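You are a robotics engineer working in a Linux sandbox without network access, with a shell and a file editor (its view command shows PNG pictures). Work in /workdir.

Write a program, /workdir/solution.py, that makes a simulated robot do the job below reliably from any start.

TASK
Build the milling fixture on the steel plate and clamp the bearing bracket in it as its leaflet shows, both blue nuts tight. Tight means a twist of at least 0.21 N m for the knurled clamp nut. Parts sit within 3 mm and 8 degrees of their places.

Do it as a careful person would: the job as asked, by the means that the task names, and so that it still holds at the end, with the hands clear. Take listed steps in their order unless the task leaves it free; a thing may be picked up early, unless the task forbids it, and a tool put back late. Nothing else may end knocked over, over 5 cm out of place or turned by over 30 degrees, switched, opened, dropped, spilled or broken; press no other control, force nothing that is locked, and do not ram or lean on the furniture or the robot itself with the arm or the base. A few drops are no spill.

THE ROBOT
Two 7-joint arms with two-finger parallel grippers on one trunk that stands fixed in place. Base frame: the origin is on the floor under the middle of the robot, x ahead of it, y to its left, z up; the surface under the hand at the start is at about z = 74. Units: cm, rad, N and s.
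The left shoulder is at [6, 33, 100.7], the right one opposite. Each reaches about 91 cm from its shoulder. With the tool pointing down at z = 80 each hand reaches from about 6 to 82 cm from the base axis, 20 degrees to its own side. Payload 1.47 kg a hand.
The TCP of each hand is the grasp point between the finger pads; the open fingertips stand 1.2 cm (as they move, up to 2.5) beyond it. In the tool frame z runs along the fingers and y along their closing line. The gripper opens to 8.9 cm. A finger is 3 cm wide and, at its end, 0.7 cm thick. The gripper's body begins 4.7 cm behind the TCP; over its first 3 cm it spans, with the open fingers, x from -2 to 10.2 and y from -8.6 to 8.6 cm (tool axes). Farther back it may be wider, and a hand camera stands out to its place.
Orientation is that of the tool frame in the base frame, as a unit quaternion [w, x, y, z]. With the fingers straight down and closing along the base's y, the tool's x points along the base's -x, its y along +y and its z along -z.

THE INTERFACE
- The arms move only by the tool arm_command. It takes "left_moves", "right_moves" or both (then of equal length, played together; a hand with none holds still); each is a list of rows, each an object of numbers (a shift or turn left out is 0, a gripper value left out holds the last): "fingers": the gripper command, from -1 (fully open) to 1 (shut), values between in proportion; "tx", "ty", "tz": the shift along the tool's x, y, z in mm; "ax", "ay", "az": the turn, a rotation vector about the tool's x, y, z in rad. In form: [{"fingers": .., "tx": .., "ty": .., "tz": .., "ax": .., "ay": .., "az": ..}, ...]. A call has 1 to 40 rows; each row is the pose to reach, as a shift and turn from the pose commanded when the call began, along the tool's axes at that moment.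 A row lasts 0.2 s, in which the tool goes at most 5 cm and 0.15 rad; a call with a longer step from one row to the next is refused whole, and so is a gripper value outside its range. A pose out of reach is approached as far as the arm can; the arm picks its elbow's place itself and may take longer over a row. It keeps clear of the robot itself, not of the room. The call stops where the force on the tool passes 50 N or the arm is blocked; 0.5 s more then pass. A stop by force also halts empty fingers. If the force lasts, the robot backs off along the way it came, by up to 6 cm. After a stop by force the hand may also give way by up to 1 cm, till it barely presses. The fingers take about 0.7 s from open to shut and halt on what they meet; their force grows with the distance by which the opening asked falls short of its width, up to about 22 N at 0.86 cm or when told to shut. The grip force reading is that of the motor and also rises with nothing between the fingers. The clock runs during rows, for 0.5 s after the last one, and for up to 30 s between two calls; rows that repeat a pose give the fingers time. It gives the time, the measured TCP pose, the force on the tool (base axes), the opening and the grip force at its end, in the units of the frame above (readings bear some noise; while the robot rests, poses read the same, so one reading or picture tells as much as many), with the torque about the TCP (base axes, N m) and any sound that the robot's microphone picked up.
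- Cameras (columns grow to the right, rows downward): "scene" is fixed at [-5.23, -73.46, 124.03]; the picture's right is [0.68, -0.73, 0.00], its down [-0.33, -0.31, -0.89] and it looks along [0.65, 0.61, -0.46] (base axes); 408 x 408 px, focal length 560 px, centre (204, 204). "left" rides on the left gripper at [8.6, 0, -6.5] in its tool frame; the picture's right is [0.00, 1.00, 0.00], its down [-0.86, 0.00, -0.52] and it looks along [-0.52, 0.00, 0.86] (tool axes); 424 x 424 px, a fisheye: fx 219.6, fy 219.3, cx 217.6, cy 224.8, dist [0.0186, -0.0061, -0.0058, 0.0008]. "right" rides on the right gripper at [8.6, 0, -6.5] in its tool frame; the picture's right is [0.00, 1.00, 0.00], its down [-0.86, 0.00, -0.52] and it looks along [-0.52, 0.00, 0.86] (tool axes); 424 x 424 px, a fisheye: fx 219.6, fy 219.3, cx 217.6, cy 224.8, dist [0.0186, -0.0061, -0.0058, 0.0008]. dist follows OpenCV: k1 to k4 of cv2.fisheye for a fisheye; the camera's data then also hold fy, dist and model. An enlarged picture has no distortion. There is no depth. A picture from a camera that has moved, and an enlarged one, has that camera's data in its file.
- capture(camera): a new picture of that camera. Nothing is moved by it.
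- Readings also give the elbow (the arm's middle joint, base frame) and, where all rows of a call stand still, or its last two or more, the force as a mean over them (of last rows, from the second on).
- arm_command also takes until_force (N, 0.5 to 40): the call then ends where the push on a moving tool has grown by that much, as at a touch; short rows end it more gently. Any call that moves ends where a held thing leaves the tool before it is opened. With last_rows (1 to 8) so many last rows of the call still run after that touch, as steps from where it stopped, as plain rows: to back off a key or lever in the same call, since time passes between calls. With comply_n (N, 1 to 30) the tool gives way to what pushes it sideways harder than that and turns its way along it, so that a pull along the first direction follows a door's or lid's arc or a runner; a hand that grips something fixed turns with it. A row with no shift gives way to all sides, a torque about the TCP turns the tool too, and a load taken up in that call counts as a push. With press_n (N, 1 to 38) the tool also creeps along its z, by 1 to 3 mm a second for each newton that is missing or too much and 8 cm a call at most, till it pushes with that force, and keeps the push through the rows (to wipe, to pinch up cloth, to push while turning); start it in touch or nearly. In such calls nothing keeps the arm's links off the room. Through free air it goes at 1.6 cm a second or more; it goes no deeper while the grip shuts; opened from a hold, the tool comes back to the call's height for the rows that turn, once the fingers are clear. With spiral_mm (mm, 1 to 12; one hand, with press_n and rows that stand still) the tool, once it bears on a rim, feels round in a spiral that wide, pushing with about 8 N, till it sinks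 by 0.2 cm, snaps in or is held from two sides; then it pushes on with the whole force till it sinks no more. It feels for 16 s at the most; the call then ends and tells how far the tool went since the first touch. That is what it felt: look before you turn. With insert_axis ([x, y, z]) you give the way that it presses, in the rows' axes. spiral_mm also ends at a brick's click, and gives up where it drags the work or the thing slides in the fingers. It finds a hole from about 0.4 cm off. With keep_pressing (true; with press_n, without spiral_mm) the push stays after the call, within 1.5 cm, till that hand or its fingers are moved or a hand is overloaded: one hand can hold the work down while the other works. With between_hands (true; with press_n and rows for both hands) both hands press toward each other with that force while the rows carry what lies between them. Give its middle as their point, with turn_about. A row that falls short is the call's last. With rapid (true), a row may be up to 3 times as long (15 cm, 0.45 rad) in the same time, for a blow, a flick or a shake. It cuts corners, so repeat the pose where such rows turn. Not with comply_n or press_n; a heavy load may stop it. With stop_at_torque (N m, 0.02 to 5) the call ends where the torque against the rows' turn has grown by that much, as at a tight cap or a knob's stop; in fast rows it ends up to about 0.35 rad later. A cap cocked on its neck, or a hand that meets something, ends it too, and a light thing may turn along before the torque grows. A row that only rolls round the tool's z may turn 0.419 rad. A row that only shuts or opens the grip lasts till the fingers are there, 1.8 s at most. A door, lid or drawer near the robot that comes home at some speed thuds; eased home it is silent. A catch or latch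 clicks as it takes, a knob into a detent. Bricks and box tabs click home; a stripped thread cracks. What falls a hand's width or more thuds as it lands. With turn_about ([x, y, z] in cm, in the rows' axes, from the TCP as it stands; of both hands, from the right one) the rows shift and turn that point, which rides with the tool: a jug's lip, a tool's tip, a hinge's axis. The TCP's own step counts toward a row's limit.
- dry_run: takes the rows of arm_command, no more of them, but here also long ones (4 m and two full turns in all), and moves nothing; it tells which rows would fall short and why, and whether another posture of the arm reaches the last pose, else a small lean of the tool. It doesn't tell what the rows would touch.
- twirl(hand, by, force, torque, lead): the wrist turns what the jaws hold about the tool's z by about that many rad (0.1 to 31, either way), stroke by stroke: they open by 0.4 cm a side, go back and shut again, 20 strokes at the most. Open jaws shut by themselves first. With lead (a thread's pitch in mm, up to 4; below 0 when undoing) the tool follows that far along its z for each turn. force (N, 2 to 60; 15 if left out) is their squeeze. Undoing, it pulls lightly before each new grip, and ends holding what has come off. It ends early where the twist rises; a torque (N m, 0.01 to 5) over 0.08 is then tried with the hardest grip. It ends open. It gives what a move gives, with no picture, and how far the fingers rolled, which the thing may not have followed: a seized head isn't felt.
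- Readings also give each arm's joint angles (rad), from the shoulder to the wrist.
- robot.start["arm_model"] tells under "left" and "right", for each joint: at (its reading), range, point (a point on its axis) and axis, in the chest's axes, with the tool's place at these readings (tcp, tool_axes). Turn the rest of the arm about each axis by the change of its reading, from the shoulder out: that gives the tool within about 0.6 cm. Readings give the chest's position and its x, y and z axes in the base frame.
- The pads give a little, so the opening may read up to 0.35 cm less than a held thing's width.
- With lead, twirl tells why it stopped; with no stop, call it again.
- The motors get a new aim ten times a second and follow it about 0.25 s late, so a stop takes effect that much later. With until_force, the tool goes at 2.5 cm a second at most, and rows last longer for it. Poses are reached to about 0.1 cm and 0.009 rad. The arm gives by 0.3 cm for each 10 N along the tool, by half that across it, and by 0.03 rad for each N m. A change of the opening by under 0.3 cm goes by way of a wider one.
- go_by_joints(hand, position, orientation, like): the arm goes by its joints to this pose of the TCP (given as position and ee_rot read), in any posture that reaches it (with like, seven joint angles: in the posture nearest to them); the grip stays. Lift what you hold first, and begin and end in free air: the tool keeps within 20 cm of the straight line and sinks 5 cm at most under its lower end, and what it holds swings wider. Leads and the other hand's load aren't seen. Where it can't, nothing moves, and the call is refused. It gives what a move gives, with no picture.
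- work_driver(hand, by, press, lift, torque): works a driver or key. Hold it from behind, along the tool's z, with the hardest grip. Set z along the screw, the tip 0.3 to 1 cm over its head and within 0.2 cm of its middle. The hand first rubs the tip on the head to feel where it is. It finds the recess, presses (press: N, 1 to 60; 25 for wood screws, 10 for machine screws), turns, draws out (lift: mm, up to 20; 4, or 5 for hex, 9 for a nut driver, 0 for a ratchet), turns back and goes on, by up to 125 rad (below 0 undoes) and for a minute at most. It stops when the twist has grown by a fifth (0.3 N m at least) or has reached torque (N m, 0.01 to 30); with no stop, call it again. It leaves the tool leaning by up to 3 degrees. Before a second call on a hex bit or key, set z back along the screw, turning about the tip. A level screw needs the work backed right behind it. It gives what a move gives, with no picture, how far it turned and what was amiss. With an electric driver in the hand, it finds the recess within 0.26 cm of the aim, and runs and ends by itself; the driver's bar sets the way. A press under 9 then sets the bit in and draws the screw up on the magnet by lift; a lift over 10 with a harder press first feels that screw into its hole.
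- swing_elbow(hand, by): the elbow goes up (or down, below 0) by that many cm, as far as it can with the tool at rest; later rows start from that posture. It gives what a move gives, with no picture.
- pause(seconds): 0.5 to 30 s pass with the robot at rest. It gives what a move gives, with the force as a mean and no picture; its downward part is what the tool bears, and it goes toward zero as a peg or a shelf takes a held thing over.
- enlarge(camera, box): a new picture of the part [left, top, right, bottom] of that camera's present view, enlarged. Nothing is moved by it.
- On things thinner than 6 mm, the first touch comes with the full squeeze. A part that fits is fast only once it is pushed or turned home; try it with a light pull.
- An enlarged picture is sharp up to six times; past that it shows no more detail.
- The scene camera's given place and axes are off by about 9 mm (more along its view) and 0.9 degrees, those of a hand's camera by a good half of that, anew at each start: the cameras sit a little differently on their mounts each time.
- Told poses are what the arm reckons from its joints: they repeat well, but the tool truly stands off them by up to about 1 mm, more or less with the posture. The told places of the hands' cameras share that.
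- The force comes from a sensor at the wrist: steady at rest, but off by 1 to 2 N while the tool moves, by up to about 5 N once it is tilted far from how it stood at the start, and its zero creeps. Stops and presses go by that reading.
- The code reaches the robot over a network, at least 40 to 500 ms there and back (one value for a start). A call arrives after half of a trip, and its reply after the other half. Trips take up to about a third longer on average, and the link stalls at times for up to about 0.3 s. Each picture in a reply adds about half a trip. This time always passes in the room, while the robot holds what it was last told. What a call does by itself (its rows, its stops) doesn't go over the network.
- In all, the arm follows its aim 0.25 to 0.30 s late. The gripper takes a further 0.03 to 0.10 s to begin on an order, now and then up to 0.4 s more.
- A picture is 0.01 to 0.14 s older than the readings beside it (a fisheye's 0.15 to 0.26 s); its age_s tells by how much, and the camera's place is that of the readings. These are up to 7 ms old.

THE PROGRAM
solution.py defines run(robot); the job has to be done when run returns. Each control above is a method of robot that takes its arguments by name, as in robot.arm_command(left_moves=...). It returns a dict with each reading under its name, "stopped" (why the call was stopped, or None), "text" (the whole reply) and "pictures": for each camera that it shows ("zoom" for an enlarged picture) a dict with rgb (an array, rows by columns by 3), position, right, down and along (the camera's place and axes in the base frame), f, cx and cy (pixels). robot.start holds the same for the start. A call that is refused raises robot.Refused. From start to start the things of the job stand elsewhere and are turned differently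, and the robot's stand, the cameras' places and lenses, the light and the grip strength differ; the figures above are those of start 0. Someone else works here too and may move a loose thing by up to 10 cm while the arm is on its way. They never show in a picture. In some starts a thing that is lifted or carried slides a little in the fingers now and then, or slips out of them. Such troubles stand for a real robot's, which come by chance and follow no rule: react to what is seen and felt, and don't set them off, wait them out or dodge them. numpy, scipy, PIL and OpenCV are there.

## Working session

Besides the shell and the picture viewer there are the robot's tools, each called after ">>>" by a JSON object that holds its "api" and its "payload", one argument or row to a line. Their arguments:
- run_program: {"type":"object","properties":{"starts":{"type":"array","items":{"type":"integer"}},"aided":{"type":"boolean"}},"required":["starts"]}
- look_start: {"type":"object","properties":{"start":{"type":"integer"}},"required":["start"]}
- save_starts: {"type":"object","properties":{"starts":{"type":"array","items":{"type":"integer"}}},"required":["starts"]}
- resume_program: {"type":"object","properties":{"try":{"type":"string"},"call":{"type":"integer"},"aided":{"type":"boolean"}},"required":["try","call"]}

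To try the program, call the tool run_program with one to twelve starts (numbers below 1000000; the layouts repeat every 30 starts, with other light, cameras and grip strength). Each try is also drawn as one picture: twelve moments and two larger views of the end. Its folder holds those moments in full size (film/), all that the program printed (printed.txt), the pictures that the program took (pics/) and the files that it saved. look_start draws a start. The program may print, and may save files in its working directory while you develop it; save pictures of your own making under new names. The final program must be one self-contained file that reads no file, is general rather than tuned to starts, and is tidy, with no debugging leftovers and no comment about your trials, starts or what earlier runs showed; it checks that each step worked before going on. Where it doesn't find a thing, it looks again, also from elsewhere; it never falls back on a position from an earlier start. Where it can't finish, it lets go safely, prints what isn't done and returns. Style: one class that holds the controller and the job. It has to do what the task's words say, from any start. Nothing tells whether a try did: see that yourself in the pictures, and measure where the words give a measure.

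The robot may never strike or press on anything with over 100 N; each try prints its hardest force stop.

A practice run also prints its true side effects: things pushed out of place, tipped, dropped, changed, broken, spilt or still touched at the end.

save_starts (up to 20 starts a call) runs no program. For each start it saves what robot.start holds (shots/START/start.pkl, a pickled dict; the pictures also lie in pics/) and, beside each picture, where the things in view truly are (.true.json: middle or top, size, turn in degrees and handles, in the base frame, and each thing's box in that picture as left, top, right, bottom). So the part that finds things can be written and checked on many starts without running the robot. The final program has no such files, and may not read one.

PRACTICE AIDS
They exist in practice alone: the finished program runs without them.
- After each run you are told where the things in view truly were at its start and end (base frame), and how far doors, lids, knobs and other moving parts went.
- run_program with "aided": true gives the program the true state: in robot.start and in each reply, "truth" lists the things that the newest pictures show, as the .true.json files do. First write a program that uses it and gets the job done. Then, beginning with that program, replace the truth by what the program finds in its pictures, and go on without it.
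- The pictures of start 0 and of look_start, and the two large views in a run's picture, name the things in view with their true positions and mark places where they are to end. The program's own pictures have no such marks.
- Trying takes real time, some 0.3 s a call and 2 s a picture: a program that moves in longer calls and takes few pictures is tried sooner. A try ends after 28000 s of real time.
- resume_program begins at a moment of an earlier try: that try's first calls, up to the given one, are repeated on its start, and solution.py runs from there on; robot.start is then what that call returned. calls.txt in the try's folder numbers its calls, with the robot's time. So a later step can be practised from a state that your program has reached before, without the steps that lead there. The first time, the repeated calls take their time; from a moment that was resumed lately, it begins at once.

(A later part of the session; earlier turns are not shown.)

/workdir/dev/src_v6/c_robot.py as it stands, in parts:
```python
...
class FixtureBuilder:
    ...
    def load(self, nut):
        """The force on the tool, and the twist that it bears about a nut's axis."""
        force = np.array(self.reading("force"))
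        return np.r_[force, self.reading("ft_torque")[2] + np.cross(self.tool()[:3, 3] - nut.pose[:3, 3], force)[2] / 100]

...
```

>>> {"api": "run_program", "payload": {
  "starts": [200,202,203,206,228,229,210,216,220,231,234,213]
}}

```text
start 200: the program ran to its end; ended at 1346 s after 641 calls; force stops 0; side effects: none; picture: runs/018_start200/film.png
truly, at the start (base frame, cm): rest pad middle [61.9, 13.1, 76.1], turned 156.0 degrees; rest pad middle [59.1, 35.6, 75.3], turned 121.0 degrees; rest pad middle [47.3, 26.5, 76.1], turned -130.0 degrees; locating pin middle [44.6, 20.9, 76.9], turned 174.0 degrees; locating pin middle [73.8, 21.0, 76.1], turned -130.0 degrees; heel post middle [48.2, 22.3, 77.0], turned 62.0 degrees; heel post middle [74.6, 5.2, 76.2], turned 179.0 degrees; bearing bracket middle [47.4, -8.6, 76.5], turned -119.0 degrees; clamping strap middle [61.3, -36.2, 75.4], turned -53.0 degrees; thick washer middle [55.0, -21.0, 75.9], turned -90.0 degrees; clamping strap middle [68.6, -31.9, 75.4], turned 71.0 degrees; thick washer middle [55.0, -26.5, 75.9], turned -90.0 degrees; knurled clamp nut middle [40.8, -27.2, 75.0], turned -131.0 degrees; knurled clamp nut middle [62.5, -18.9, 75.7], turned -94.0 degrees; fixture plate middle [62.0, -3.0, 78.3], turned -90.0 degrees; fixture kit board middle [57.0, -3.0, 75.2], turned -90.0 degrees
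truly, at the end (base frame, cm): rest pad middle [62.0, -7.0, 76.9], turned 161.0 degrees; rest pad middle [63.8, 1.0, 76.9], turned 92.0 degrees; rest pad middle [60.4, 1.0, 76.9], turned -100.0 degrees; locating pin middle [63.9, -4.2, 77.7], turned 164.0 degrees; locating pin middle [60.2, -1.8, 77.8], turned 161.0 degrees; heel post middle [62.1, 7.6, 77.8], turned 18.0 degrees; heel post middle [62.0, -13.6, 77.8], turned 114.0 degrees; bearing bracket middle [62.0, -3.0, 79.9], turned -89.0 degrees; clamping strap middle [62.0, 4.8, 79.8], turned 88.0 degrees; thick washer middle [62.0, -10.3, 80.7], turned -70.0 degrees; clamping strap middle [62.1, -10.7, 79.8], turned -90.0 degrees; thick washer middle [62.0, 4.4, 80.7], turned -59.0 degrees; knurled clamp nut middle [62.0, -10.4, 81.9], turned -125.0 degrees; knurled clamp nut middle [62.0, 4.4, 81.9], turned -157.0 degrees; fixed jaw middle [66.0, 54.2, 75.1], turned 92.0 degrees; sliding jaw middle [66.0, 47.8, 75.1], turned 92.0 degrees
Twist measured on the nuts (N m): 0.44, 0.46.

start 202: the program ran to its end; ended at 1101 s after 644 calls; force stops 0; side effects: none; picture: runs/018_start202/film.png
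truly, at the start (base frame, cm): rest pad middle [51.5, 30.6, 76.1], turned 167.0 degrees; rest pad middle [73.8, 19.5, 75.3], turned -46.0 degrees; rest pad middle [45.3, 27.4, 76.1], turned 126.0 degrees; locating pin middle [69.1, 35.4, 76.1], turned -107.0 degrees; locating pin middle [65.0, 31.9, 76.1], turned -19.0 degrees; heel post middle [56.9, 36.3, 76.2], turned 52.0 degrees; heel post middle [62.4, 35.7, 76.2], turned -91.0 degrees; bearing bracket middle [47.7, 6.4, 76.5], turned 19.0 degrees; clamping strap middle [46.0, -23.2, 75.4], turned -24.0 degrees; thick washer middle [55.0, -21.0, 75.9], turned -90.0 degrees; clamping strap middle [69.4, -33.4, 75.4], turned -38.0 degrees; thick washer middle [55.0, -26.5, 75.9], turned -90.0 degrees; knurled clamp nut middle [39.6, -12.1, 74.9], turned 70.0 degrees; knurled clamp nut middle [57.4, -38.3, 75.3], turned -19.0 degrees; fixture plate middle [62.0, -3.0, 78.3], turned -90.0 degrees; fixture kit board middle [57.0, -3.0, 75.2], turned -90.0 degrees
truly, at the end (base frame, cm): rest pad middle [61.9, -7.0, 76.9], turned -164.0 degrees; rest pad middle [60.3, 1.0, 76.9], turned -7.0 degrees; rest pad middle [63.7, 1.0, 76.9], turned 112.0 degrees; locating pin middle [60.2, -1.8, 77.7], turned 164.0 degrees; locating pin middle [63.8, -4.2, 77.7], turned -64.0 degrees; heel post middle [61.9, -13.6, 77.8], turned -23.0 degrees; heel post middle [62.0, 7.6, 77.8], turned -151.0 degrees; bearing bracket middle [62.0, -2.9, 79.9], turned 89.0 degrees; clamping strap middle [62.0, -10.8, 79.8], turned -90.0 degrees; thick washer middle [62.0, 4.4, 80.7], turned -73.0 degrees; clamping strap middle [62.1, 4.7, 79.8], turned 90.0 degrees; thick washer middle [61.9, -10.4, 80.7], turned -83.0 degrees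; knurled clamp nut middle [62.0, 4.4, 81.9], turned 106.0 degrees; knurled clamp nut middle [61.9, -10.4, 81.9], turned 61.0 degrees; fixed jaw middle [66.0, 54.2, 75.1], turned 92.0 degrees; sliding jaw middle [66.0, 47.8, 75.1], turned 92.0 degrees
Twist measured on the nuts (N m): 0.43, 0.32.

start 203: the program ran to its end; ended at 1315 s after 724 calls; force stops 0; side effects: none; picture: runs/018_start203/film.png
truly, at the start (base frame, cm): rest pad middle [70.8, 31.6, 76.1], turned 52.0 degrees; rest pad middle [43.8, 7.8, 76.1], turned -106.0 degrees; rest pad middle [43.7, 34.3, 76.1], turned -89.0 degrees; locating pin middle [73.6, 11.6, 76.1], turned 102.0 degrees; locating pin middle [62.0, 36.8, 76.1], turned 83.0 degrees; heel post middle [68.6, 18.2, 77.0], turned 74.0 degrees; heel post middle [47.5, 31.7, 75.8], turned 90.0 degrees; bearing bracket middle [46.8, 15.0, 76.5], turned -162.0 degrees; clamping strap middle [54.5, -29.8, 75.4], turned 54.0 degrees; thick washer middle [55.0, -16.0, 75.9], turned -90.0 degrees; clamping strap middle [68.7, -23.7, 75.4], turned 4.0 degrees; thick washer middle [55.0, -21.5, 75.9], turned -90.0 degrees; knurled clamp nut middle [48.5, 0.8, 75.7], turned 115.0 degrees; knurled clamp nut middle [42.8, -25.5, 75.7], turned -95.0 degrees; fixture kit board middle [57.0, 2.0, 75.2], turned -90.0 degrees; sliding jaw middle [66.0, 52.8, 75.1], turned 92.0 degrees
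truly, at the end (base frame, cm): rest pad middle [62.0, -2.0, 76.9], turned 135.0 degrees; rest pad middle [60.3, 6.0, 76.9], turned -102.0 degrees; rest pad middle [63.7, 6.0, 76.9], turned -113.0 degrees; locating pin middle [60.2, 3.2, 77.7], turned 32.0 degrees; locating pin middle [63.8, 0.8, 77.7], turned 53.0 degrees; heel post middle [62.0, 12.6, 77.8], turned 24.0 degrees; heel post middle [61.9, -8.6, 77.7], turned -11.0 degrees; bearing bracket middle [62.0, 2.0, 79.9], turned -90.0 degrees; clamping strap middle [62.0, 9.8, 79.8], turned 90.0 degrees; thick washer middle [61.9, -5.4, 80.7], turned -79.0 degrees; clamping strap middle [61.9, -5.8, 79.8], turned -90.0 degrees; thick washer middle [61.9, 9.3, 80.7], turned -88.0 degrees; knurled clamp nut middle [62.0, 9.4, 81.9], turned 135.0 degrees; knurled clamp nut middle [61.9, -5.4, 81.9], turned -72.0 degrees; fixed jaw middle [66.0, 59.2, 75.1], turned 92.0 degrees; sliding jaw middle [66.0, 52.8, 75.1], turned 92.0 degrees
Trying again: the rest pad is not as it was.
Twist measured on the nuts (N m): 0.39, 0.34.

start 206: the program ran to its end; ended at 1252 s after 735 calls; force stops 0; side effects: none; picture: runs/018_start206/film.png
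truly, at the start (base frame, cm): rest pad middle [74.2, 29.5, 75.3], turned -107.0 degrees; rest pad middle [70.6, 25.9, 76.1], turned -96.0 degrees; rest pad middle [44.7, 25.1, 76.1], turned 38.0 degrees; locating pin middle [73.5, 16.3, 76.1], turned 158.0 degrees; locating pin middle [39.0, 4.9, 74.7], turned -89.0 degrees; heel post middle [74.3, 23.7, 76.2], turned -8.0 degrees; heel post middle [61.1, 38.0, 76.2], turned 77.0 degrees; bearing bracket middle [48.5, 2.0, 76.5], turned -86.0 degrees; clamping strap middle [63.1, -32.9, 75.1], turned 167.0 degrees; thick washer middle [55.0, -16.0, 75.9], turned -90.0 degrees; clamping strap middle [65.0, -19.9, 75.4], turned -81.0 degrees; thick washer middle [55.0, -21.5, 75.9], turned -90.0 degrees; knurled clamp nut middle [45.4, -8.9, 75.7], turned -39.0 degrees; knurled clamp nut middle [39.9, -1.7, 75.4], turned 81.0 degrees; fixture plate middle [62.0, 2.0, 78.3], turned -90.0 degrees; fixture kit board middle [57.0, 2.0, 75.2], turned -90.0 degrees
truly, at the end (base frame, cm): rest pad middle [62.0, -2.0, 76.9], turned -166.0 degrees; rest pad middle [60.4, 6.0, 76.9], turned -81.0 degrees; rest pad middle [63.7, 6.0, 76.9], turned 28.0 degrees; locating pin middle [63.8, 0.8, 77.7], turned 143.0 degrees; locating pin middle [60.3, 3.2, 77.7], turned 143.0 degrees; heel post middle [62.0, -8.6, 77.8], turned -83.0 degrees; heel post middle [62.1, 12.6, 77.7], turned 12.0 degrees; bearing bracket middle [62.1, 2.0, 79.9], turned -90.0 degrees; clamping strap middle [62.0, -5.7, 79.8], turned -90.0 degrees; thick washer middle [62.0, -5.4, 80.7], turned -77.0 degrees; clamping strap middle [62.1, 9.7, 79.8], turned 90.0 degrees; thick washer middle [62.1, 9.3, 80.7], turned -49.0 degrees; knurled clamp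 nut middle [62.0, 9.4, 81.9], turned -29.0 degrees; knurled clamp nut middle [62.0, -5.4, 81.9], turned -101.0 degrees; fixed jaw middle [66.0, 59.2, 75.1], turned 92.0 degrees; sliding jaw middle [66.0, 52.8, 75.1], turned 92.0 degrees
Trying again: the clamp nut is not as it was.
Twist measured on the nuts (N m): 0.37, 0.38.

start 228: the program ran to its end; ended at 1204 s after 670 calls; force stops 0; side effects: none; picture: runs/018_start228/film.png
truly, at the start (base frame, cm): rest pad middle [38.2, 16.9, 75.3], turned -169.0 degrees; rest pad middle [66.0, 37.4, 75.3], turned -119.0 degrees; rest pad middle [71.7, 14.0, 76.1], turned 59.0 degrees; locating pin middle [58.0, 38.6, 76.1], turned 104.0 degrees; locating pin middle [39.1, 9.1, 76.1], turned -106.0 degrees; heel post middle [66.4, 41.2, 76.2], turned 162.0 degrees; heel post middle [51.3, 6.3, 77.0], turned -135.0 degrees; bearing bracket middle [43.3, 31.1, 76.5], turned -106.0 degrees; clamping strap middle [39.4, -1.9, 74.6], turned -77.0 degrees; thick washer middle [55.0, -16.0, 75.9], turned -90.0 degrees; clamping strap middle [66.2, -32.1, 75.3], turned 156.0 degrees; thick washer middle [55.0, -21.5, 75.9], turned -90.0 degrees; knurled clamp nut middle [48.5, -12.2, 75.7], turned -114.0 degrees; knurled clamp nut middle [42.9, -21.8, 75.7], turned -115.0 degrees; fixture plate middle [62.0, 2.0, 78.3], turned -90.0 degrees; fixture kit board middle [57.0, 2.0, 75.2], turned -90.0 degrees
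truly, at the end (base frame, cm): rest pad middle [62.1, -2.2, 76.9], turned -70.0 degrees; rest pad middle [60.5, 5.8, 76.9], turned -151.0 degrees; rest pad middle [63.8, 5.8, 76.9], turned 19.0 degrees; locating pin middle [60.4, 3.0, 77.7], turned 13.0 degrees; locating pin middle [64.0, 0.7, 77.8], turned -101.0 degrees; heel post middle [62.1, -8.7, 77.7], turned 87.0 degrees; heel post middle [62.1, 12.4, 77.8], turned -164.0 degrees; bearing bracket middle [62.2, 1.9, 79.9], turned -89.0 degrees; clamping strap middle [62.2, 9.5, 79.8], turned 91.0 degrees; thick washer middle [62.1, -5.6, 80.7], turned -79.0 degrees; clamping strap middle [62.2, -5.9, 79.8], turned -90.0 degrees; thick washer middle [62.2, 9.2, 80.7], turned -46.0 degrees; knurled clamp nut middle [62.1, 9.2, 81.9], turned -96.0 degrees; knurled clamp nut middle [62.1, -5.6, 81.9], turned -84.0 degrees; fixed jaw middle [66.0, 59.2, 75.1], turned 92.0 degrees; sliding jaw middle [66.0, 52.8, 75.1], turned 92.0 degrees
Twist measured on the nuts (N m): 0.46, 0.42.

start 229: the program ran to its end; ended at 1322 s after 773 calls; force stops 0; side effects: none; picture: runs/018_start229/film.png
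truly, at the start (base frame, cm): rest pad middle [47.8, 2.4, 76.1], turned 59.0 degrees; rest pad middle [69.0, 11.6, 76.1], turned 179.0 degrees; rest pad middle [45.6, 17.8, 76.1], turned 134.0 degrees; locating pin middle [46.8, 25.5, 76.9], turned 41.0 degrees; locating pin middle [56.5, 28.1, 76.1], turned -66.0 degrees; heel post middle [56.2, 24.5, 77.0], turned 89.0 degrees; heel post middle [73.3, -0.1, 76.2], turned -127.0 degrees; bearing bracket middle [47.1, -10.5, 76.5], turned -168.0 degrees; clamping strap middle [66.7, -31.5, 75.4], turned -69.0 degrees; thick washer middle [55.0, -26.0, 75.9], turned -90.0 degrees; clamping strap middle [49.2, -24.4, 75.4], turned 75.0 degrees; thick washer middle [55.0, -31.5, 75.9], turned -90.0 degrees; knurled clamp nut middle [40.5, -37.2, 74.9], turned -73.0 degrees; knurled clamp nut middle [37.3, -14.5, 74.9], turned -155.0 degrees; fixture kit board middle [57.0, -8.0, 75.2], turned -90.0 degrees; fixture plate middle [62.0, -8.0, 78.3], turned -90.0 degrees
truly, at the end (base frame, cm): rest pad middle [60.2, -4.0, 76.9], turned 109.0 degrees; rest pad middle [62.0, -12.0, 76.9], turned -148.0 degrees; rest pad middle [63.6, -4.1, 76.9], turned 109.0 degrees; locating pin middle [63.7, -9.2, 77.7], turned 6.0 degrees; locating pin middle [60.2, -6.8, 77.7], turned 146.0 degrees; heel post middle [62.0, 2.6, 77.8], turned 43.0 degrees; heel post middle [61.9, -18.7, 77.8], turned -107.0 degrees; bearing bracket middle [62.0, -8.0, 79.9], turned -90.0 degrees; clamping strap middle [62.0, -15.9, 79.8], turned -90.0 degrees; thick washer middle [61.9, -15.5, 80.7], turned -83.0 degrees; clamping strap middle [62.0, -0.3, 79.8], turned 90.0 degrees; thick washer middle [62.0, -0.7, 80.7], turned -60.0 degrees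; knurled clamp nut middle [61.9, -0.7, 81.9], turned -32.0 degrees; knurled clamp nut middle [61.9, -15.4, 81.9], turned -167.0 degrees; fixed jaw middle [66.0, 49.2, 75.1], turned 92.0 degrees; sliding jaw middle [66.0, 42.8, 75.1], turned 92.0 degrees
Trying again: the rest pad is not as it was.
Twist measured on the nuts (N m): 0.34, 0.43.

start 210: the program ran to its end; ended at 1061 s after 640 calls; force stops 0; side effects: none; picture: runs/018_start210/film.png
truly, at the start (base frame, cm): rest pad middle [51.7, 5.2, 76.1], turned -72.0 degrees; rest pad middle [44.3, 10.4, 76.1], turned -47.0 degrees; rest pad middle [60.3, 26.5, 75.3], turned 18.0 degrees; locating pin middle [75.6, 11.8, 74.7], turned -90.0 degrees; locating pin middle [49.3, 0.7, 76.9], turned -32.0 degrees; heel post middle [72.2, 27.4, 76.2], turned -82.0 degrees; heel post middle [39.1, 2.5, 76.2], turned -123.0 degrees; bearing bracket middle [42.7, -39.3, 76.5], turned -170.0 degrees; clamping strap middle [40.7, -26.1, 75.1], turned -81.0 degrees; thick washer middle [55.0, -26.0, 75.9], turned -90.0 degrees; clamping strap middle [60.6, -37.9, 75.4], turned -170.0 degrees; thick washer middle [55.0, -31.5, 75.9], turned -90.0 degrees; knurled clamp nut middle [49.3, -23.3, 75.7], turned 111.0 degrees; knurled clamp nut middle [43.8, -10.9, 75.7], turned 163.0 degrees; fixture kit board middle [57.0, -8.0, 75.2], turned -90.0 degrees; fixture plate middle [62.0, -8.0, 78.3], turned -90.0 degrees
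truly, at the end (base frame, cm): rest pad middle [60.4, -3.9, 76.9], turned -22.0 degrees; rest pad middle [63.8, -4.0, 76.9], turned -47.0 degrees; rest pad middle [62.1, -12.0, 76.9], turned 23.0 degrees; locating pin middle [60.3, -6.7, 77.7], turned -58.0 degrees; locating pin middle [63.9, -9.1, 77.7], turned -37.0 degrees; heel post middle [62.1, -18.6, 77.8], turned -152.0 degrees; heel post middle [62.1, 2.7, 77.8], turned -138.0 degrees; bearing bracket middle [62.1, -7.9, 79.9], turned -90.0 degrees; clamping strap middle [62.1, -15.7, 79.8], turned -89.0 degrees; thick washer middle [62.0, -15.3, 80.7], turned -108.0 degrees; clamping strap middle [62.1, -0.1, 79.8], turned 90.0 degrees; thick washer middle [62.0, -0.5, 80.7], turned -59.0 degrees; knurled clamp nut middle [62.1, -15.3, 81.9], turned 117.0 degrees; knurled clamp nut middle [62.1, -0.5, 81.9], turned 179.0 degrees; fixed jaw middle [66.0, 49.2, 75.1], turned 92.0 degrees; sliding jaw middle [66.0, 42.8, 75.1], turned 92.0 degrees
Twist measured on the nuts (N m): 0.33, 0.37.

start 216: the program ran to its end; ended at 1572 s after 865 calls; force stops 0; side effects: none; picture: runs/018_start216/film.png
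truly, at the start (base frame, cm): rest pad middle [49.6, 23.4, 74.9], turned -103.0 degrees; rest pad middle [74.4, 45.7, 75.3], turned 108.0 degrees; rest pad middle [55.7, 32.4, 76.1], turned -113.0 degrees; locating pin middle [62.9, 18.1, 76.9], turned 20.0 degrees; locating pin middle [68.7, 45.8, 76.1], turned 80.0 degrees; heel post middle [79.8, 28.5, 75.8], turned -90.0 degrees; heel post middle [68.5, 41.7, 76.2], turned 3.0 degrees; bearing bracket middle [54.7, 10.6, 76.5], turned 4.0 degrees; clamping strap middle [69.0, -24.5, 75.4], turned 39.0 degrees; thick washer middle [65.0, -11.0, 75.9], turned -90.0 degrees; clamping strap middle [77.3, -21.7, 75.4], turned -53.0 degrees; thick washer middle [65.0, -16.5, 75.9], turned -90.0 degrees; knurled clamp nut middle [51.1, -23.2, 75.0], turned 143.0 degrees; knurled clamp nut middle [61.7, -24.7, 75.7], turned 166.0 degrees; fixture kit board middle [67.0, 7.0, 75.2], turned -90.0 degrees; fixture plate middle [72.0, 7.0, 78.3], turned -90.0 degrees
truly, at the end (base frame, cm): rest pad middle [72.0, 3.0, 76.9], turned 26.0 degrees; rest pad middle [73.7, 11.0, 76.9], turned -134.0 degrees; locating pin middle [73.8, 5.8, 77.7], turned 14.0 degrees; locating pin middle [70.2, 8.2, 77.7], turned -11.0 degrees; heel post middle [72.0, -3.6, 77.8], turned -52.0 degrees; heel post middle [72.0, 17.6, 77.8], turned -71.0 degrees; bearing bracket middle [72.0, 7.0, 79.9], turned 90.0 degrees; clamping strap middle [72.1, 14.7, 79.8], turned 90.0 degrees; thick washer middle [72.0, 14.4, 80.7], turned -72.0 degrees; clamping strap middle [72.0, -0.8, 79.8], turned -90.0 degrees; thick washer middle [71.9, -0.4, 80.7], turned -77.0 degrees; knurled clamp nut middle [72.0, 14.4, 81.9], turned 127.0 degrees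; knurled clamp nut middle [72.0, -0.4, 81.9], turned 173.0 degrees; sliding jaw middle [76.0, 57.8, 75.1], turned 92.0 degrees; fixed jaw middle [76.0, 64.2, 75.1], turned 92.0 degrees
Trying again: the rest pad slipped out of the fingers.
Trying again: the bearing bracket slipped out of the fingers.
Trying again: the clamping strap is not as it was.
Twist measured on the nuts (N m): 0.41, 0.33.

start 220: the program ran to its end; ended at 1384 s after 738 calls; force stops 0; side effects: none; picture: runs/018_start220/film.png
truly, at the start (base frame, cm): rest pad middle [81.6, -11.6, 76.1], turned 88.0 degrees; rest pad middle [53.7, -8.9, 76.1], turned 119.0 degrees; rest pad middle [52.5, 13.4, 76.1], turned -178.0 degrees; locating pin middle [70.8, 2.2, 75.6], turned -7.0 degrees; locating pin middle [58.7, 7.0, 76.9], turned -16.0 degrees; heel post middle [58.7, 17.7, 77.0], turned -174.0 degrees; heel post middle [57.2, -12.0, 77.0], turned -92.0 degrees; bearing bracket middle [57.6, -0.7, 76.5], turned 169.0 degrees; clamping strap middle [62.6, -43.1, 75.4], turned 86.0 degrees; thick washer middle [65.0, -31.0, 75.9], turned -90.0 degrees; clamping strap middle [79.7, -36.6, 75.4], turned 58.0 degrees; thick washer middle [65.0, -36.5, 75.9], turned -90.0 degrees; knurled clamp nut middle [56.4, -20.8, 75.7], turned -139.0 degrees; knurled clamp nut middle [74.3, -48.4, 75.3], turned 140.0 degrees; fixture kit board middle [67.0, -13.0, 75.2], turned -90.0 degrees; fixture plate middle [72.0, -13.0, 78.3], turned -90.0 degrees
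truly, at the end (base frame, cm): rest pad middle [72.1, -17.0, 76.9], turned 128.0 degrees; rest pad middle [73.8, -9.0, 76.9], turned 70.0 degrees; rest pad middle [70.4, -9.0, 76.9], turned 162.0 degrees; locating pin middle [70.3, -11.8, 77.7], turned 75.0 degrees; locating pin middle [73.9, -14.2, 77.7], turned -20.0 degrees; heel post middle [72.1, -23.6, 77.8], turned -165.0 degrees; heel post middle [72.1, -2.4, 77.7], turned -47.0 degrees; bearing bracket middle [72.1, -13.1, 79.9], turned 90.0 degrees; clamping strap middle [72.2, -5.3, 79.8], turned 90.0 degrees; thick washer middle [72.1, -5.6, 80.7], turned -70.0 degrees; clamping strap middle [72.1, -20.8, 79.8], turned -90.0 degrees; thick washer middle [72.1, -20.4, 80.7], turned -75.0 degrees; knurled clamp nut middle [72.1, -5.6, 81.9], turned -134.0 degrees; knurled clamp nut middle [72.1, -20.4, 81.9], turned -129.0 degrees; fixed jaw middle [76.0, 44.2, 75.1], turned 92.0 degrees; sliding jaw middle [76.0, 37.8, 75.1], turned 92.0 degrees
Twist measured on the nuts (N m): 0.33, 0.38.

start 231: the program ran to its end; ended at 1459 s after 783 calls; force stops 0; side effects: none; picture: runs/018_start231/film.png
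truly, at the start (base frame, cm): rest pad middle [74.0, 22.6, 76.1], turned -28.0 degrees; rest pad middle [61.5, 28.5, 76.1], turned 78.0 degrees; rest pad middle [63.8, 44.9, 75.3], turned -36.0 degrees; locating pin middle [59.3, 24.0, 76.9], turned 28.0 degrees; locating pin middle [55.6, 18.5, 76.1], turned 53.0 degrees; heel post middle [85.4, 26.3, 77.0], turned -29.0 degrees; heel post middle [74.3, 45.1, 76.2], turned -125.0 degrees; bearing bracket middle [58.1, 3.3, 76.5], turned 38.0 degrees; clamping strap middle [74.1, -20.4, 75.4], turned -96.0 degrees; thick washer middle [70.0, -11.0, 75.9], turned -90.0 degrees; clamping strap middle [58.8, -8.9, 75.4], turned -102.0 degrees; thick washer middle [70.0, -16.5, 75.9], turned -90.0 degrees; knurled clamp nut middle [69.1, -21.9, 75.7], turned -150.0 degrees; knurled clamp nut middle [61.7, 16.3, 75.7], turned -71.0 degrees
truly, at the end (base frame, cm): rest pad middle [75.2, 11.0, 76.9], turned -77.0 degrees; rest pad middle [78.6, 11.0, 76.9], turned 53.0 degrees; locating pin middle [75.1, 8.2, 77.7], turned 72.0 degrees; locating pin middle [78.7, 5.8, 77.7], turned 48.0 degrees; heel post middle [76.9, -3.6, 77.8], turned -15.0 degrees; heel post middle [76.9, 17.6, 77.8], turned 169.0 degrees; bearing bracket middle [76.9, 7.0, 79.9], turned 90.0 degrees; clamping strap middle [77.0, -0.7, 79.8], turned -89.0 degrees; thick washer middle [76.9, 14.4, 80.7], turned -71.0 degrees; clamping strap middle [76.9, 14.8, 79.8], turned 90.0 degrees; thick washer middle [76.9, -0.3, 80.7], turned -78.0 degrees; knurled clamp nut middle [76.9, -0.4, 81.9], turned -139.0 degrees; knurled clamp nut middle [76.9, 14.4, 81.9], turned -58.0 degrees; sliding jaw middle [81.0, 57.8, 75.1], turned 92.0 degrees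; fixed jaw middle [81.0, 64.2, 75.1], turned 92.0 degrees
Trying again: the arm cannot take the clamping strap that way.
Twist measured on the nuts (N m): 0.35, 0.38.

start 234: the program ran to its end; ended at 1281 s after 713 calls; force stops 0; side effects: none; picture: runs/018_start234/film.png
truly, at the start (base frame, cm): rest pad middle [52.8, 10.0, 76.1], turned 155.0 degrees; rest pad middle [48.6, 8.6, 75.3], turned 127.0 degrees; rest pad middle [75.8, 36.5, 75.3], turned -31.0 degrees; locating pin middle [69.8, 38.3, 76.1], turned -98.0 degrees; locating pin middle [82.7, 12.2, 76.1], turned -111.0 degrees; heel post middle [51.5, 19.4, 76.2], turned -48.0 degrees; heel post middle [64.1, 38.3, 76.2], turned -95.0 degrees; bearing bracket middle [57.2, -1.2, 76.5], turned -36.0 degrees; clamping strap middle [81.2, -17.5, 75.4], turned 80.0 degrees; thick washer middle [65.0, -16.0, 75.9], turned -90.0 degrees; clamping strap middle [71.2, -31.2, 75.4], turned 87.0 degrees; thick washer middle [65.0, -21.5, 75.9], turned -90.0 degrees; knurled clamp nut middle [64.7, -25.5, 75.7], turned 107.0 degrees; knurled clamp nut middle [51.0, -15.1, 75.0], turned -155.0 degrees; fixture kit board middle [67.0, 2.0, 75.2], turned -90.0 degrees; fixture plate middle [72.0, 2.0, 78.3], turned -90.0 degrees
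truly, at the end (base frame, cm): rest pad middle [70.3, 6.0, 76.9], turned -154.0 degrees; rest pad middle [73.7, 6.0, 76.9], turned 131.0 degrees; rest pad middle [72.0, -2.0, 76.9], turned -68.0 degrees; locating pin middle [73.8, 0.8, 77.7], turned -124.0 degrees; locating pin middle [70.2, 3.2, 77.7], turned 175.0 degrees; heel post middle [72.1, 12.6, 77.7], turned -98.0 degrees; heel post middle [72.0, -8.6, 77.8], turned -150.0 degrees; bearing bracket middle [72.0, 2.0, 79.9], turned -90.0 degrees; clamping strap middle [72.0, -5.8, 79.8], turned -89.0 degrees; thick washer middle [72.0, 9.4, 80.7], turned -67.0 degrees; clamping strap middle [72.1, 9.6, 79.8], turned 90.0 degrees; thick washer middle [71.9, -5.5, 80.7], turned -150.0 degrees; knurled clamp nut middle [72.0, -5.4, 81.9], turned 94.0 degrees; knurled clamp nut middle [72.0, 9.4, 81.9], turned -163.0 degrees; fixed jaw middle [76.0, 59.2, 75.1], turned 92.0 degrees; sliding jaw middle [76.0, 52.8, 75.1], turned 92.0 degrees
Trying again: the clamp nut is not as it was.
Twist measured on the nuts (N m): 0.37, 0.38.

start 213: the program ran to its end; ended at 1160 s after 692 calls; force stops 0; side effects: none; picture: runs/018_start213/film.png
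truly, at the start (base frame, cm): rest pad middle [52.6, 15.3, 76.1], turned 107.0 degrees; rest pad middle [51.7, 11.9, 76.1], turned 87.0 degrees; rest pad middle [70.8, 36.3, 76.1], turned 107.0 degrees; locating pin middle [72.6, 30.5, 76.1], turned 80.0 degrees; locating pin middle [51.1, 3.4, 76.9], turned 104.0 degrees; heel post middle [59.7, 42.8, 76.2], turned 58.0 degrees; heel post middle [43.6, 35.6, 77.0], turned -54.0 degrees; bearing bracket middle [47.0, 23.0, 76.5], turned -90.0 degrees; clamping strap middle [64.6, -25.1, 75.4], turned 128.0 degrees; thick washer middle [55.0, -11.0, 75.9], turned -90.0 degrees; clamping strap middle [44.7, -18.8, 75.4], turned 147.0 degrees; thick washer middle [55.0, -16.5, 75.9], turned -90.0 degrees; knurled clamp nut middle [55.8, -25.1, 75.7], turned -68.0 degrees; knurled clamp nut middle [48.6, -9.9, 75.7], turned -61.0 degrees; fixture kit board middle [57.0, 7.0, 75.2], turned -90.0 degrees; fixture plate middle [62.0, 7.0, 78.3], turned -90.0 degrees
truly, at the end (base frame, cm): rest pad middle [61.9, 3.0, 76.9], turned 62.0 degrees; rest pad middle [60.2, 11.0, 76.9], turned -178.0 degrees; rest pad middle [63.6, 11.0, 76.9], turned 85.0 degrees; locating pin middle [60.1, 8.2, 77.7], turned -10.0 degrees; locating pin middle [63.7, 5.8, 77.7], turned 108.0 degrees; heel post middle [61.9, -3.6, 77.8], turned -22.0 degrees; heel post middle [61.9, 17.6, 77.8], turned -114.0 degrees; bearing bracket middle [62.0, 7.0, 79.9], turned -90.0 degrees; clamping strap middle [61.9, -0.7, 79.8], turned -90.0 degrees; thick washer middle [62.0, 14.4, 80.7], turned -63.0 degrees; clamping strap middle [62.0, 14.8, 79.8], turned 90.0 degrees; thick washer middle [61.9, -0.4, 80.7], turned -85.0 degrees; knurled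 clamp nut middle [61.9, -0.4, 81.9], turned -67.0 degrees; knurled clamp nut middle [61.9, 14.4, 81.9], turned -21.0 degrees; sliding jaw middle [66.0, 57.8, 75.1], turned 92.0 degrees; fixed jaw middle [66.0, 64.2, 75.1], turned 92.0 degrees
Trying again: the bearing bracket is not as it was.
Twist measured on the nuts (N m): 0.32, 0.40.
```

```bash
cd /workdir; ls runs/018_start216 runs/018_start216/film; ls runs/018_start216/pics | wc -l; ls runs/018_start216/pics | tail -8; tail -12 runs/018_start216/calls.txt | cut -c1-200
```

```text
runs/018_start216:
calls.txt
film
film.png
pics
printed.txt
solution.py

runs/018_start216/film:
00_0s.png
01_46s.png
02_100s.png
03_141s.png
04_229s.png
05_365s.png
06_566s.png
07_735s.png
08_908s.png
09_1062s.png
10_1308s.png
11_1572s.png
294
801_zoom.json
801_zoom.png
914_zoom.json
914_zoom.png
918_zoom.json
918_zoom.png
928_zoom.json
928_zoom.png
854 1556.7 s arm_command
855 1559.0 s arm_command
856 1559.3 s dry_run
857 1560.8 s arm_command
858 1561.9 s arm_command
859 1563.0 s arm_command
860 1564.1 s arm_command
861 1565.0 s arm_command
862 1566.7 s arm_command
863 1566.9 s enlarge
864 1567.3 s dry_run
865 1572.0 s arm_command
```

View /workdir/runs/018_start216/film.png

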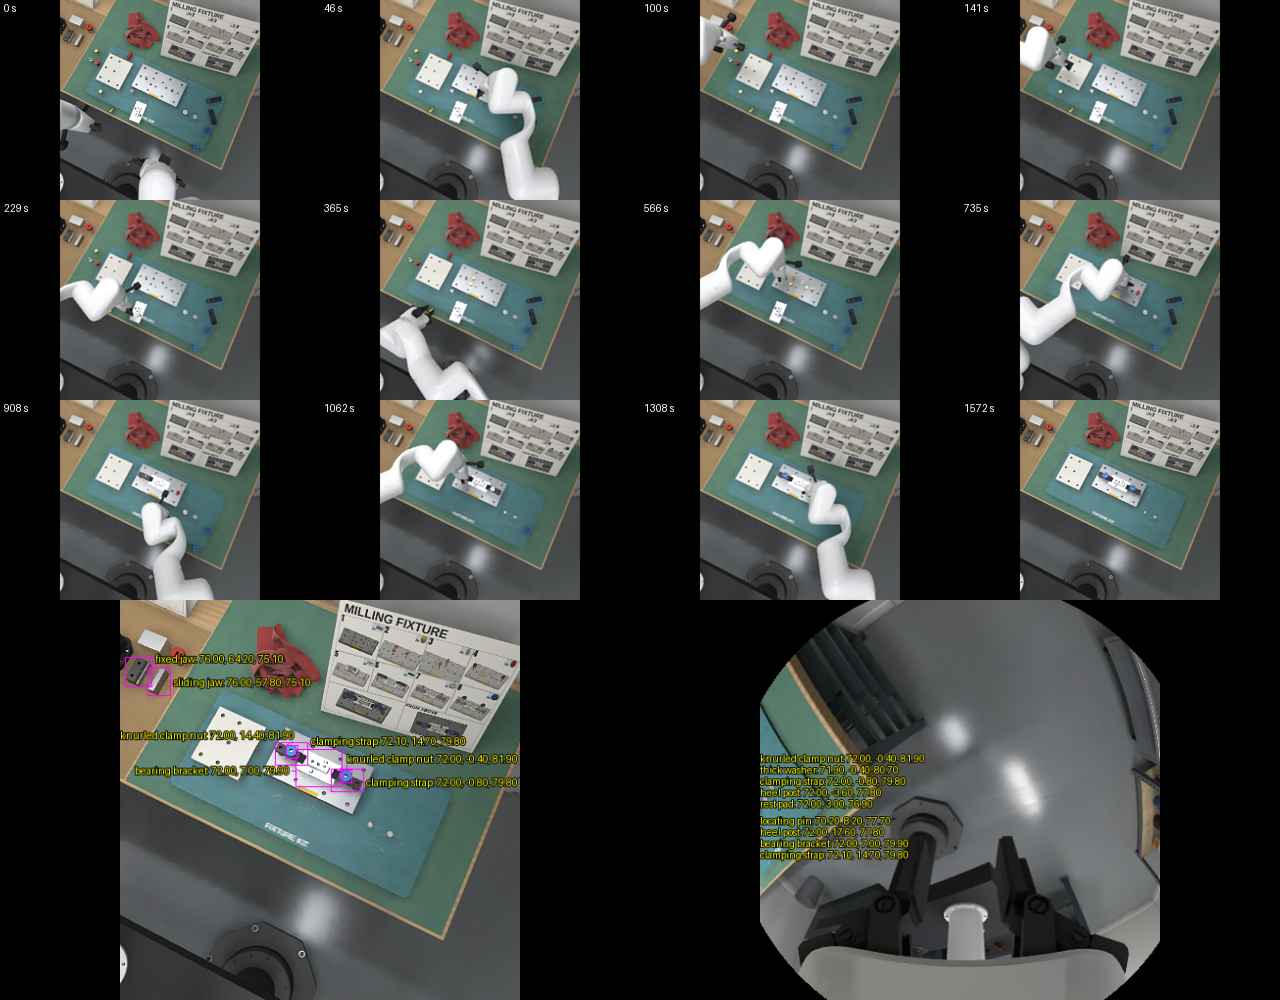

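```bash
cd /workdir && cat runs/018_start216/pics/801_zoom.json | head -c 600; echo; cat > dev/t_pads.py <<'E'
import sys,json,glob,cv2,numpy as np
# wide plate views (plate_as_seen) late in a run
rows=[]
for run,plate in ((a.split(':')[0],np.array(list(map(float,a.split(':')[1:]))+[76.8])) for a in sys.argv[1:]):
    ims=[]
    for f in sorted(glob.glob(f'/workdir/runs/{run}/pics/*_zoom.json')):
        d=json.load(open(f)); p=np.array(d['position']); 
        R=np.array([d['right'],d['down'],d['along']]); l=R@(plate-p)
        u=d['f']*l[:2]/l[2]+[d['cx'],d['cy']]
        span=212/d['f']*l[2]
        if np.abs(u-212).max()<70 and 10<span<19 and l[2]<24:
            im=cv2.imread(f.replace('.json','.png')); cv2.putText(im,run[-3:]+' '+f.split('/')[-1][:3],(4,16),0,.6,(0,255,255),2); ims.append(cv2.resize(im,(424,424)))
    print(run,len(ims))
    rows.append(ims)
import pickle; pickle.dump(rows,open('/tmp/rows.pkl','wb'))
E
python3 dev/t_pads.py 018_start216:72:7 018_start231:77:7 && python3 - <<'E'
import pickle,cv2,numpy as np
rows=pickle.load(open('/tmp/rows.pkl','rb'))
out=[np.hstack([r[i] for i in (-9,-8,-7,-6)]) for r in rows]
cv2.imwrite('/tmp/m.png',np.vstack(out))
E
```

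```text
{"position": [79.41, 18.73, 93.68], "right": [0.4991, -0.8666, 0.0021], "down": [-0.7423, -0.4264, 0.5169], "along": [-0.447, -0.2594, -0.8561], "f": 1043.0, "cx": 260.4, "cy": 130.1, "age_s": 0.164}
018_start216 8
018_start231 7Traceback (most recent call last):
  File "<stdin>", line 3, in <module>
IndexError: list index out of range
```

View /tmp/m.png

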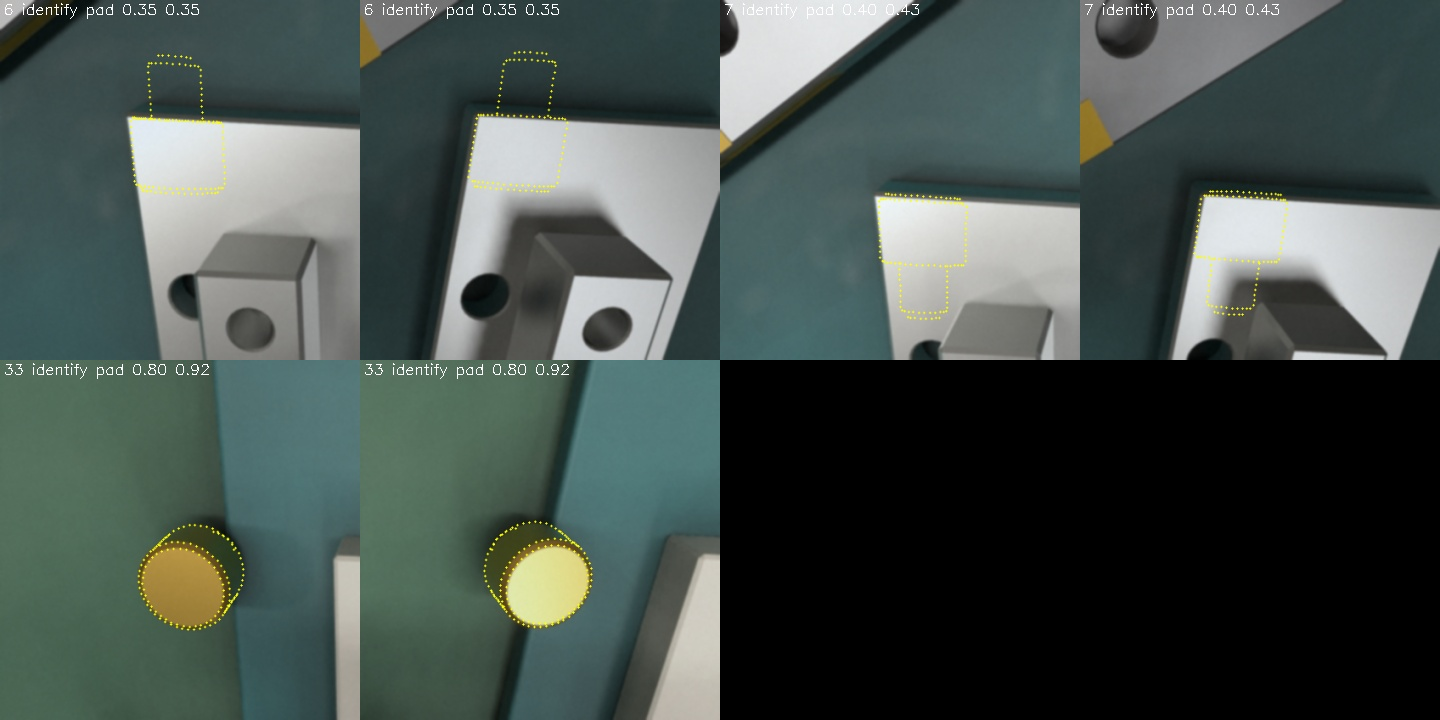

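```bash
cd /workdir && cat > dev/t_pads.py <<'E'
import sys,json,glob,cv2,numpy as np
# wide plate views in a run: t_pads.py OUT RUN:x:y ...
tiles=[]
for a in sys.argv[2:]:
    run=a.split(':')[0]; plate=np.array(list(map(float,a.split(':')[1:]))+[76.8]); ims=[]
    for f in sorted(glob.glob(f'/workdir/runs/{run}/pics/*_zoom.json')):
        d=json.load(open(f)); p=np.array(d['position'])
        l=np.array([d['right'],d['down'],d['along']])@(plate-p)
        u=d['f']*l[:2]/l[2]+[d['cx'],d['cy']]
        if np.abs(u-212).max()<130 and d['f']<520 and 0<l[2]<24:
            im=cv2.imread(f.replace('.json','.png')); cv2.putText(im,run[-3:]+' '+f.split('/')[-1][:3],(4,20),0,.7,(0,255,255),2); ims.append(cv2.resize(im,(400,400)))
    print(run,len(ims)); tiles.append(np.hstack(ims[-9:-5]))
cv2.imwrite(sys.argv[1],np.vstack(tiles))
E
python3 dev/t_pads.py /tmp/pads018.png 018_start216:72:7 018_start231:77:7
```

```text
018_start216 25
018_start231 24
```

View /tmp/pads018.png

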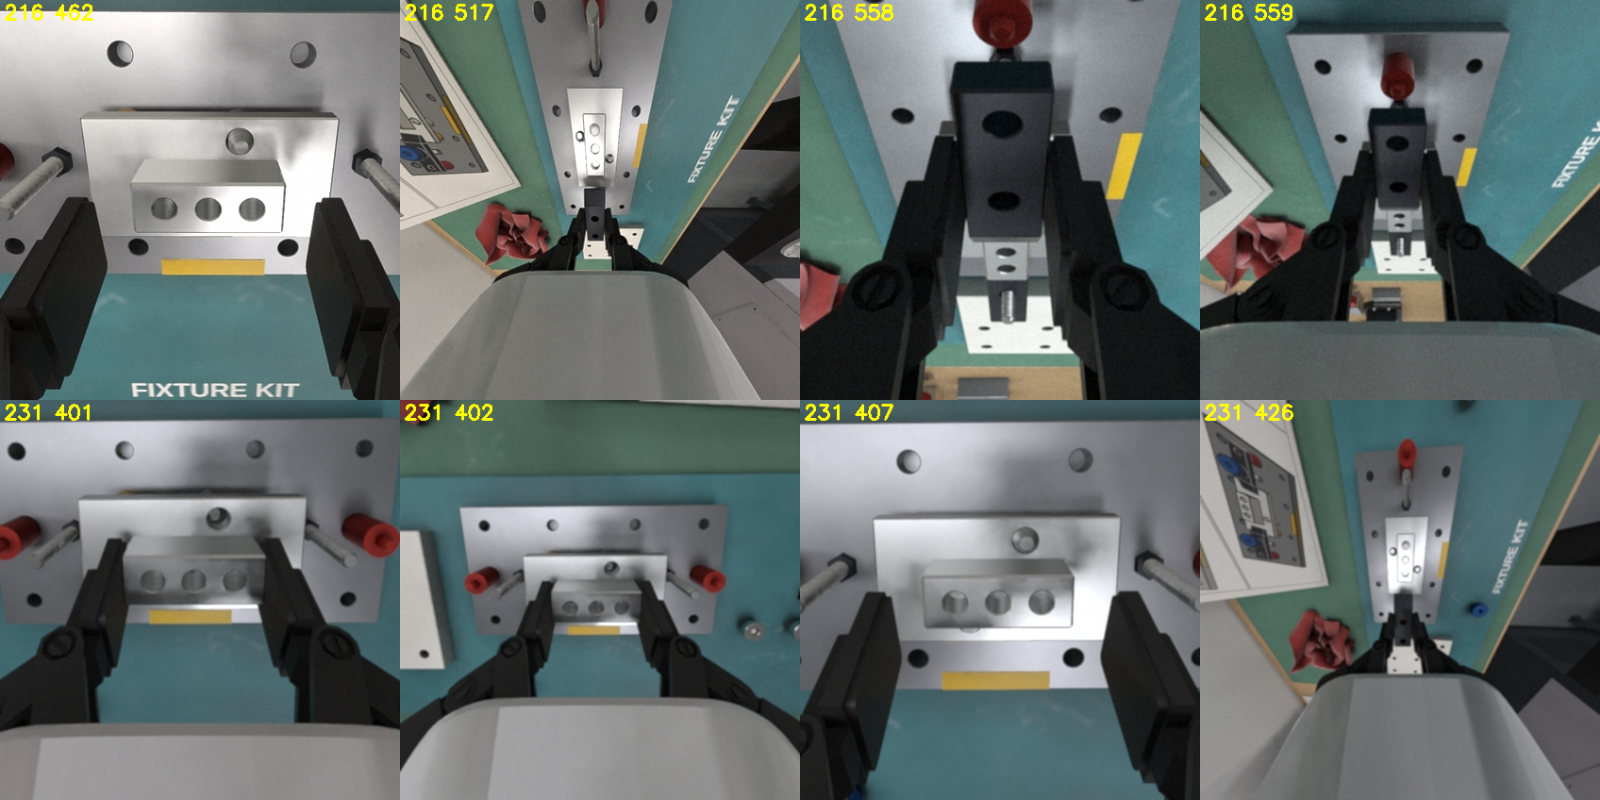

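```bash
cd /workdir && sed -i 's/ims\[-9:-5\]/ims[-15:-11]/' dev/t_pads.py && python3 dev/t_pads.py /tmp/pads018b.png 018_start216:72:7 018_start231:77:7
```

```text
018_start216 25
018_start231 24
```

View /tmp/pads018b.png

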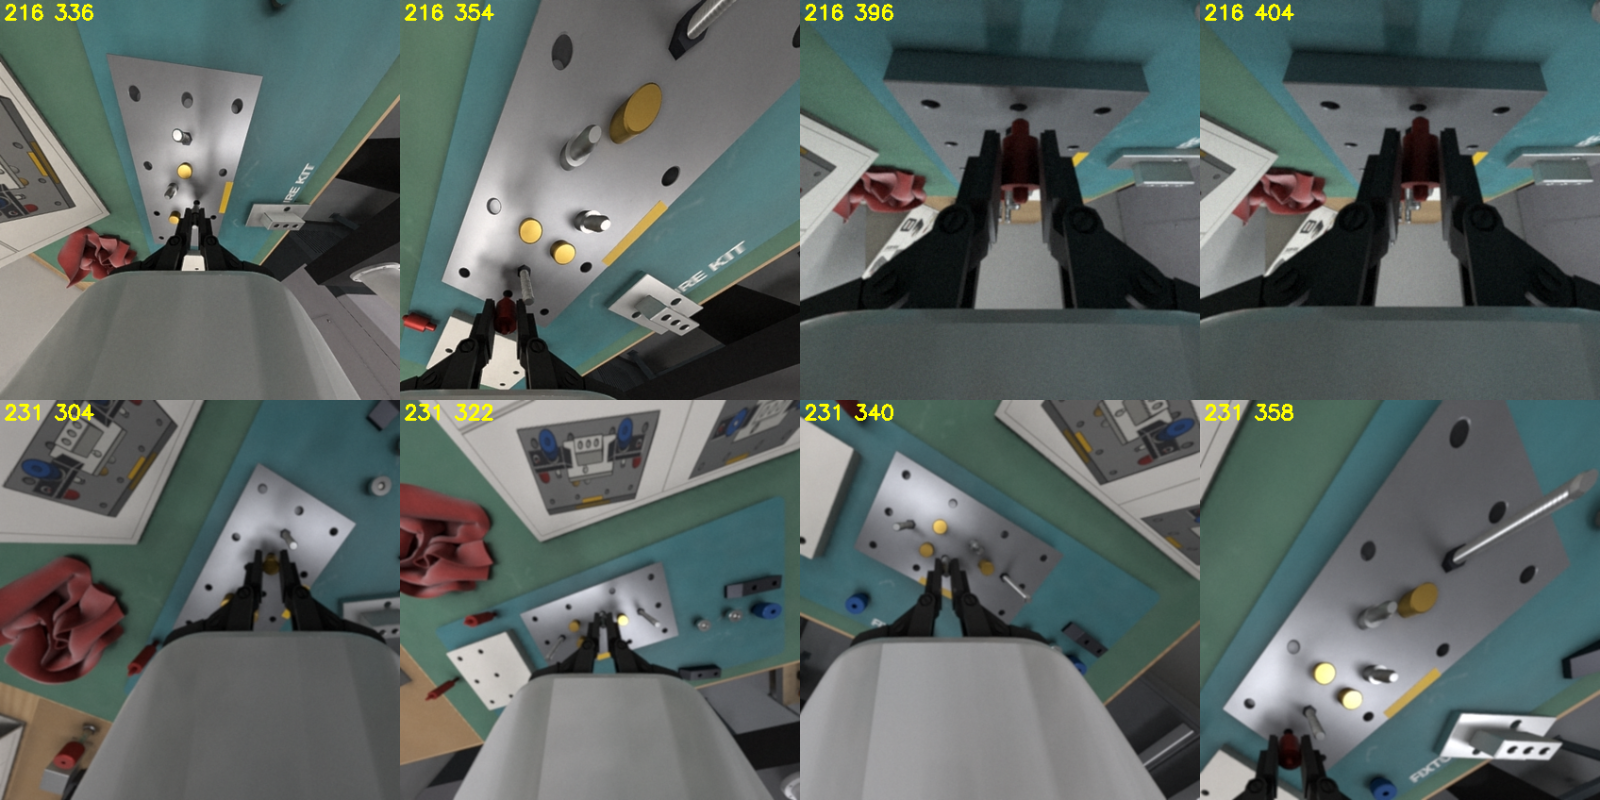

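```bash
cd /workdir; grep -h ODD runs/01[67]_*/log.txt | sed 's/.*ODD//' | cut -c1-90 | sed -E 's/[0-9.]+/N/g' | sort | uniq -c | sort -rn | head; md5sum solution.py
```

```text
      8  {'the left tool went since the first touch': [-N, N, -N]}
      5  {'the right tool went since the first touch': [-N, -N, -N]}
      2  {'the right tool went since the first touch': [N, N, -N]}
      2  {'the right tool went since the first touch': [-N, N, -N]}
      2  {'the left tool went since the first touch': [-N, -N, -N]}
      2  {'left hand out of reach, approached as far as the arm can': 'row N (row N: the arm is 
      1  {'the right tool went since the first touch': [N, -N, -N]}
      1  {'the left tool went since the first touch': [N, N, -N]}
b10643198e943f03e3bbe6175ae05bf7  solution.py
```

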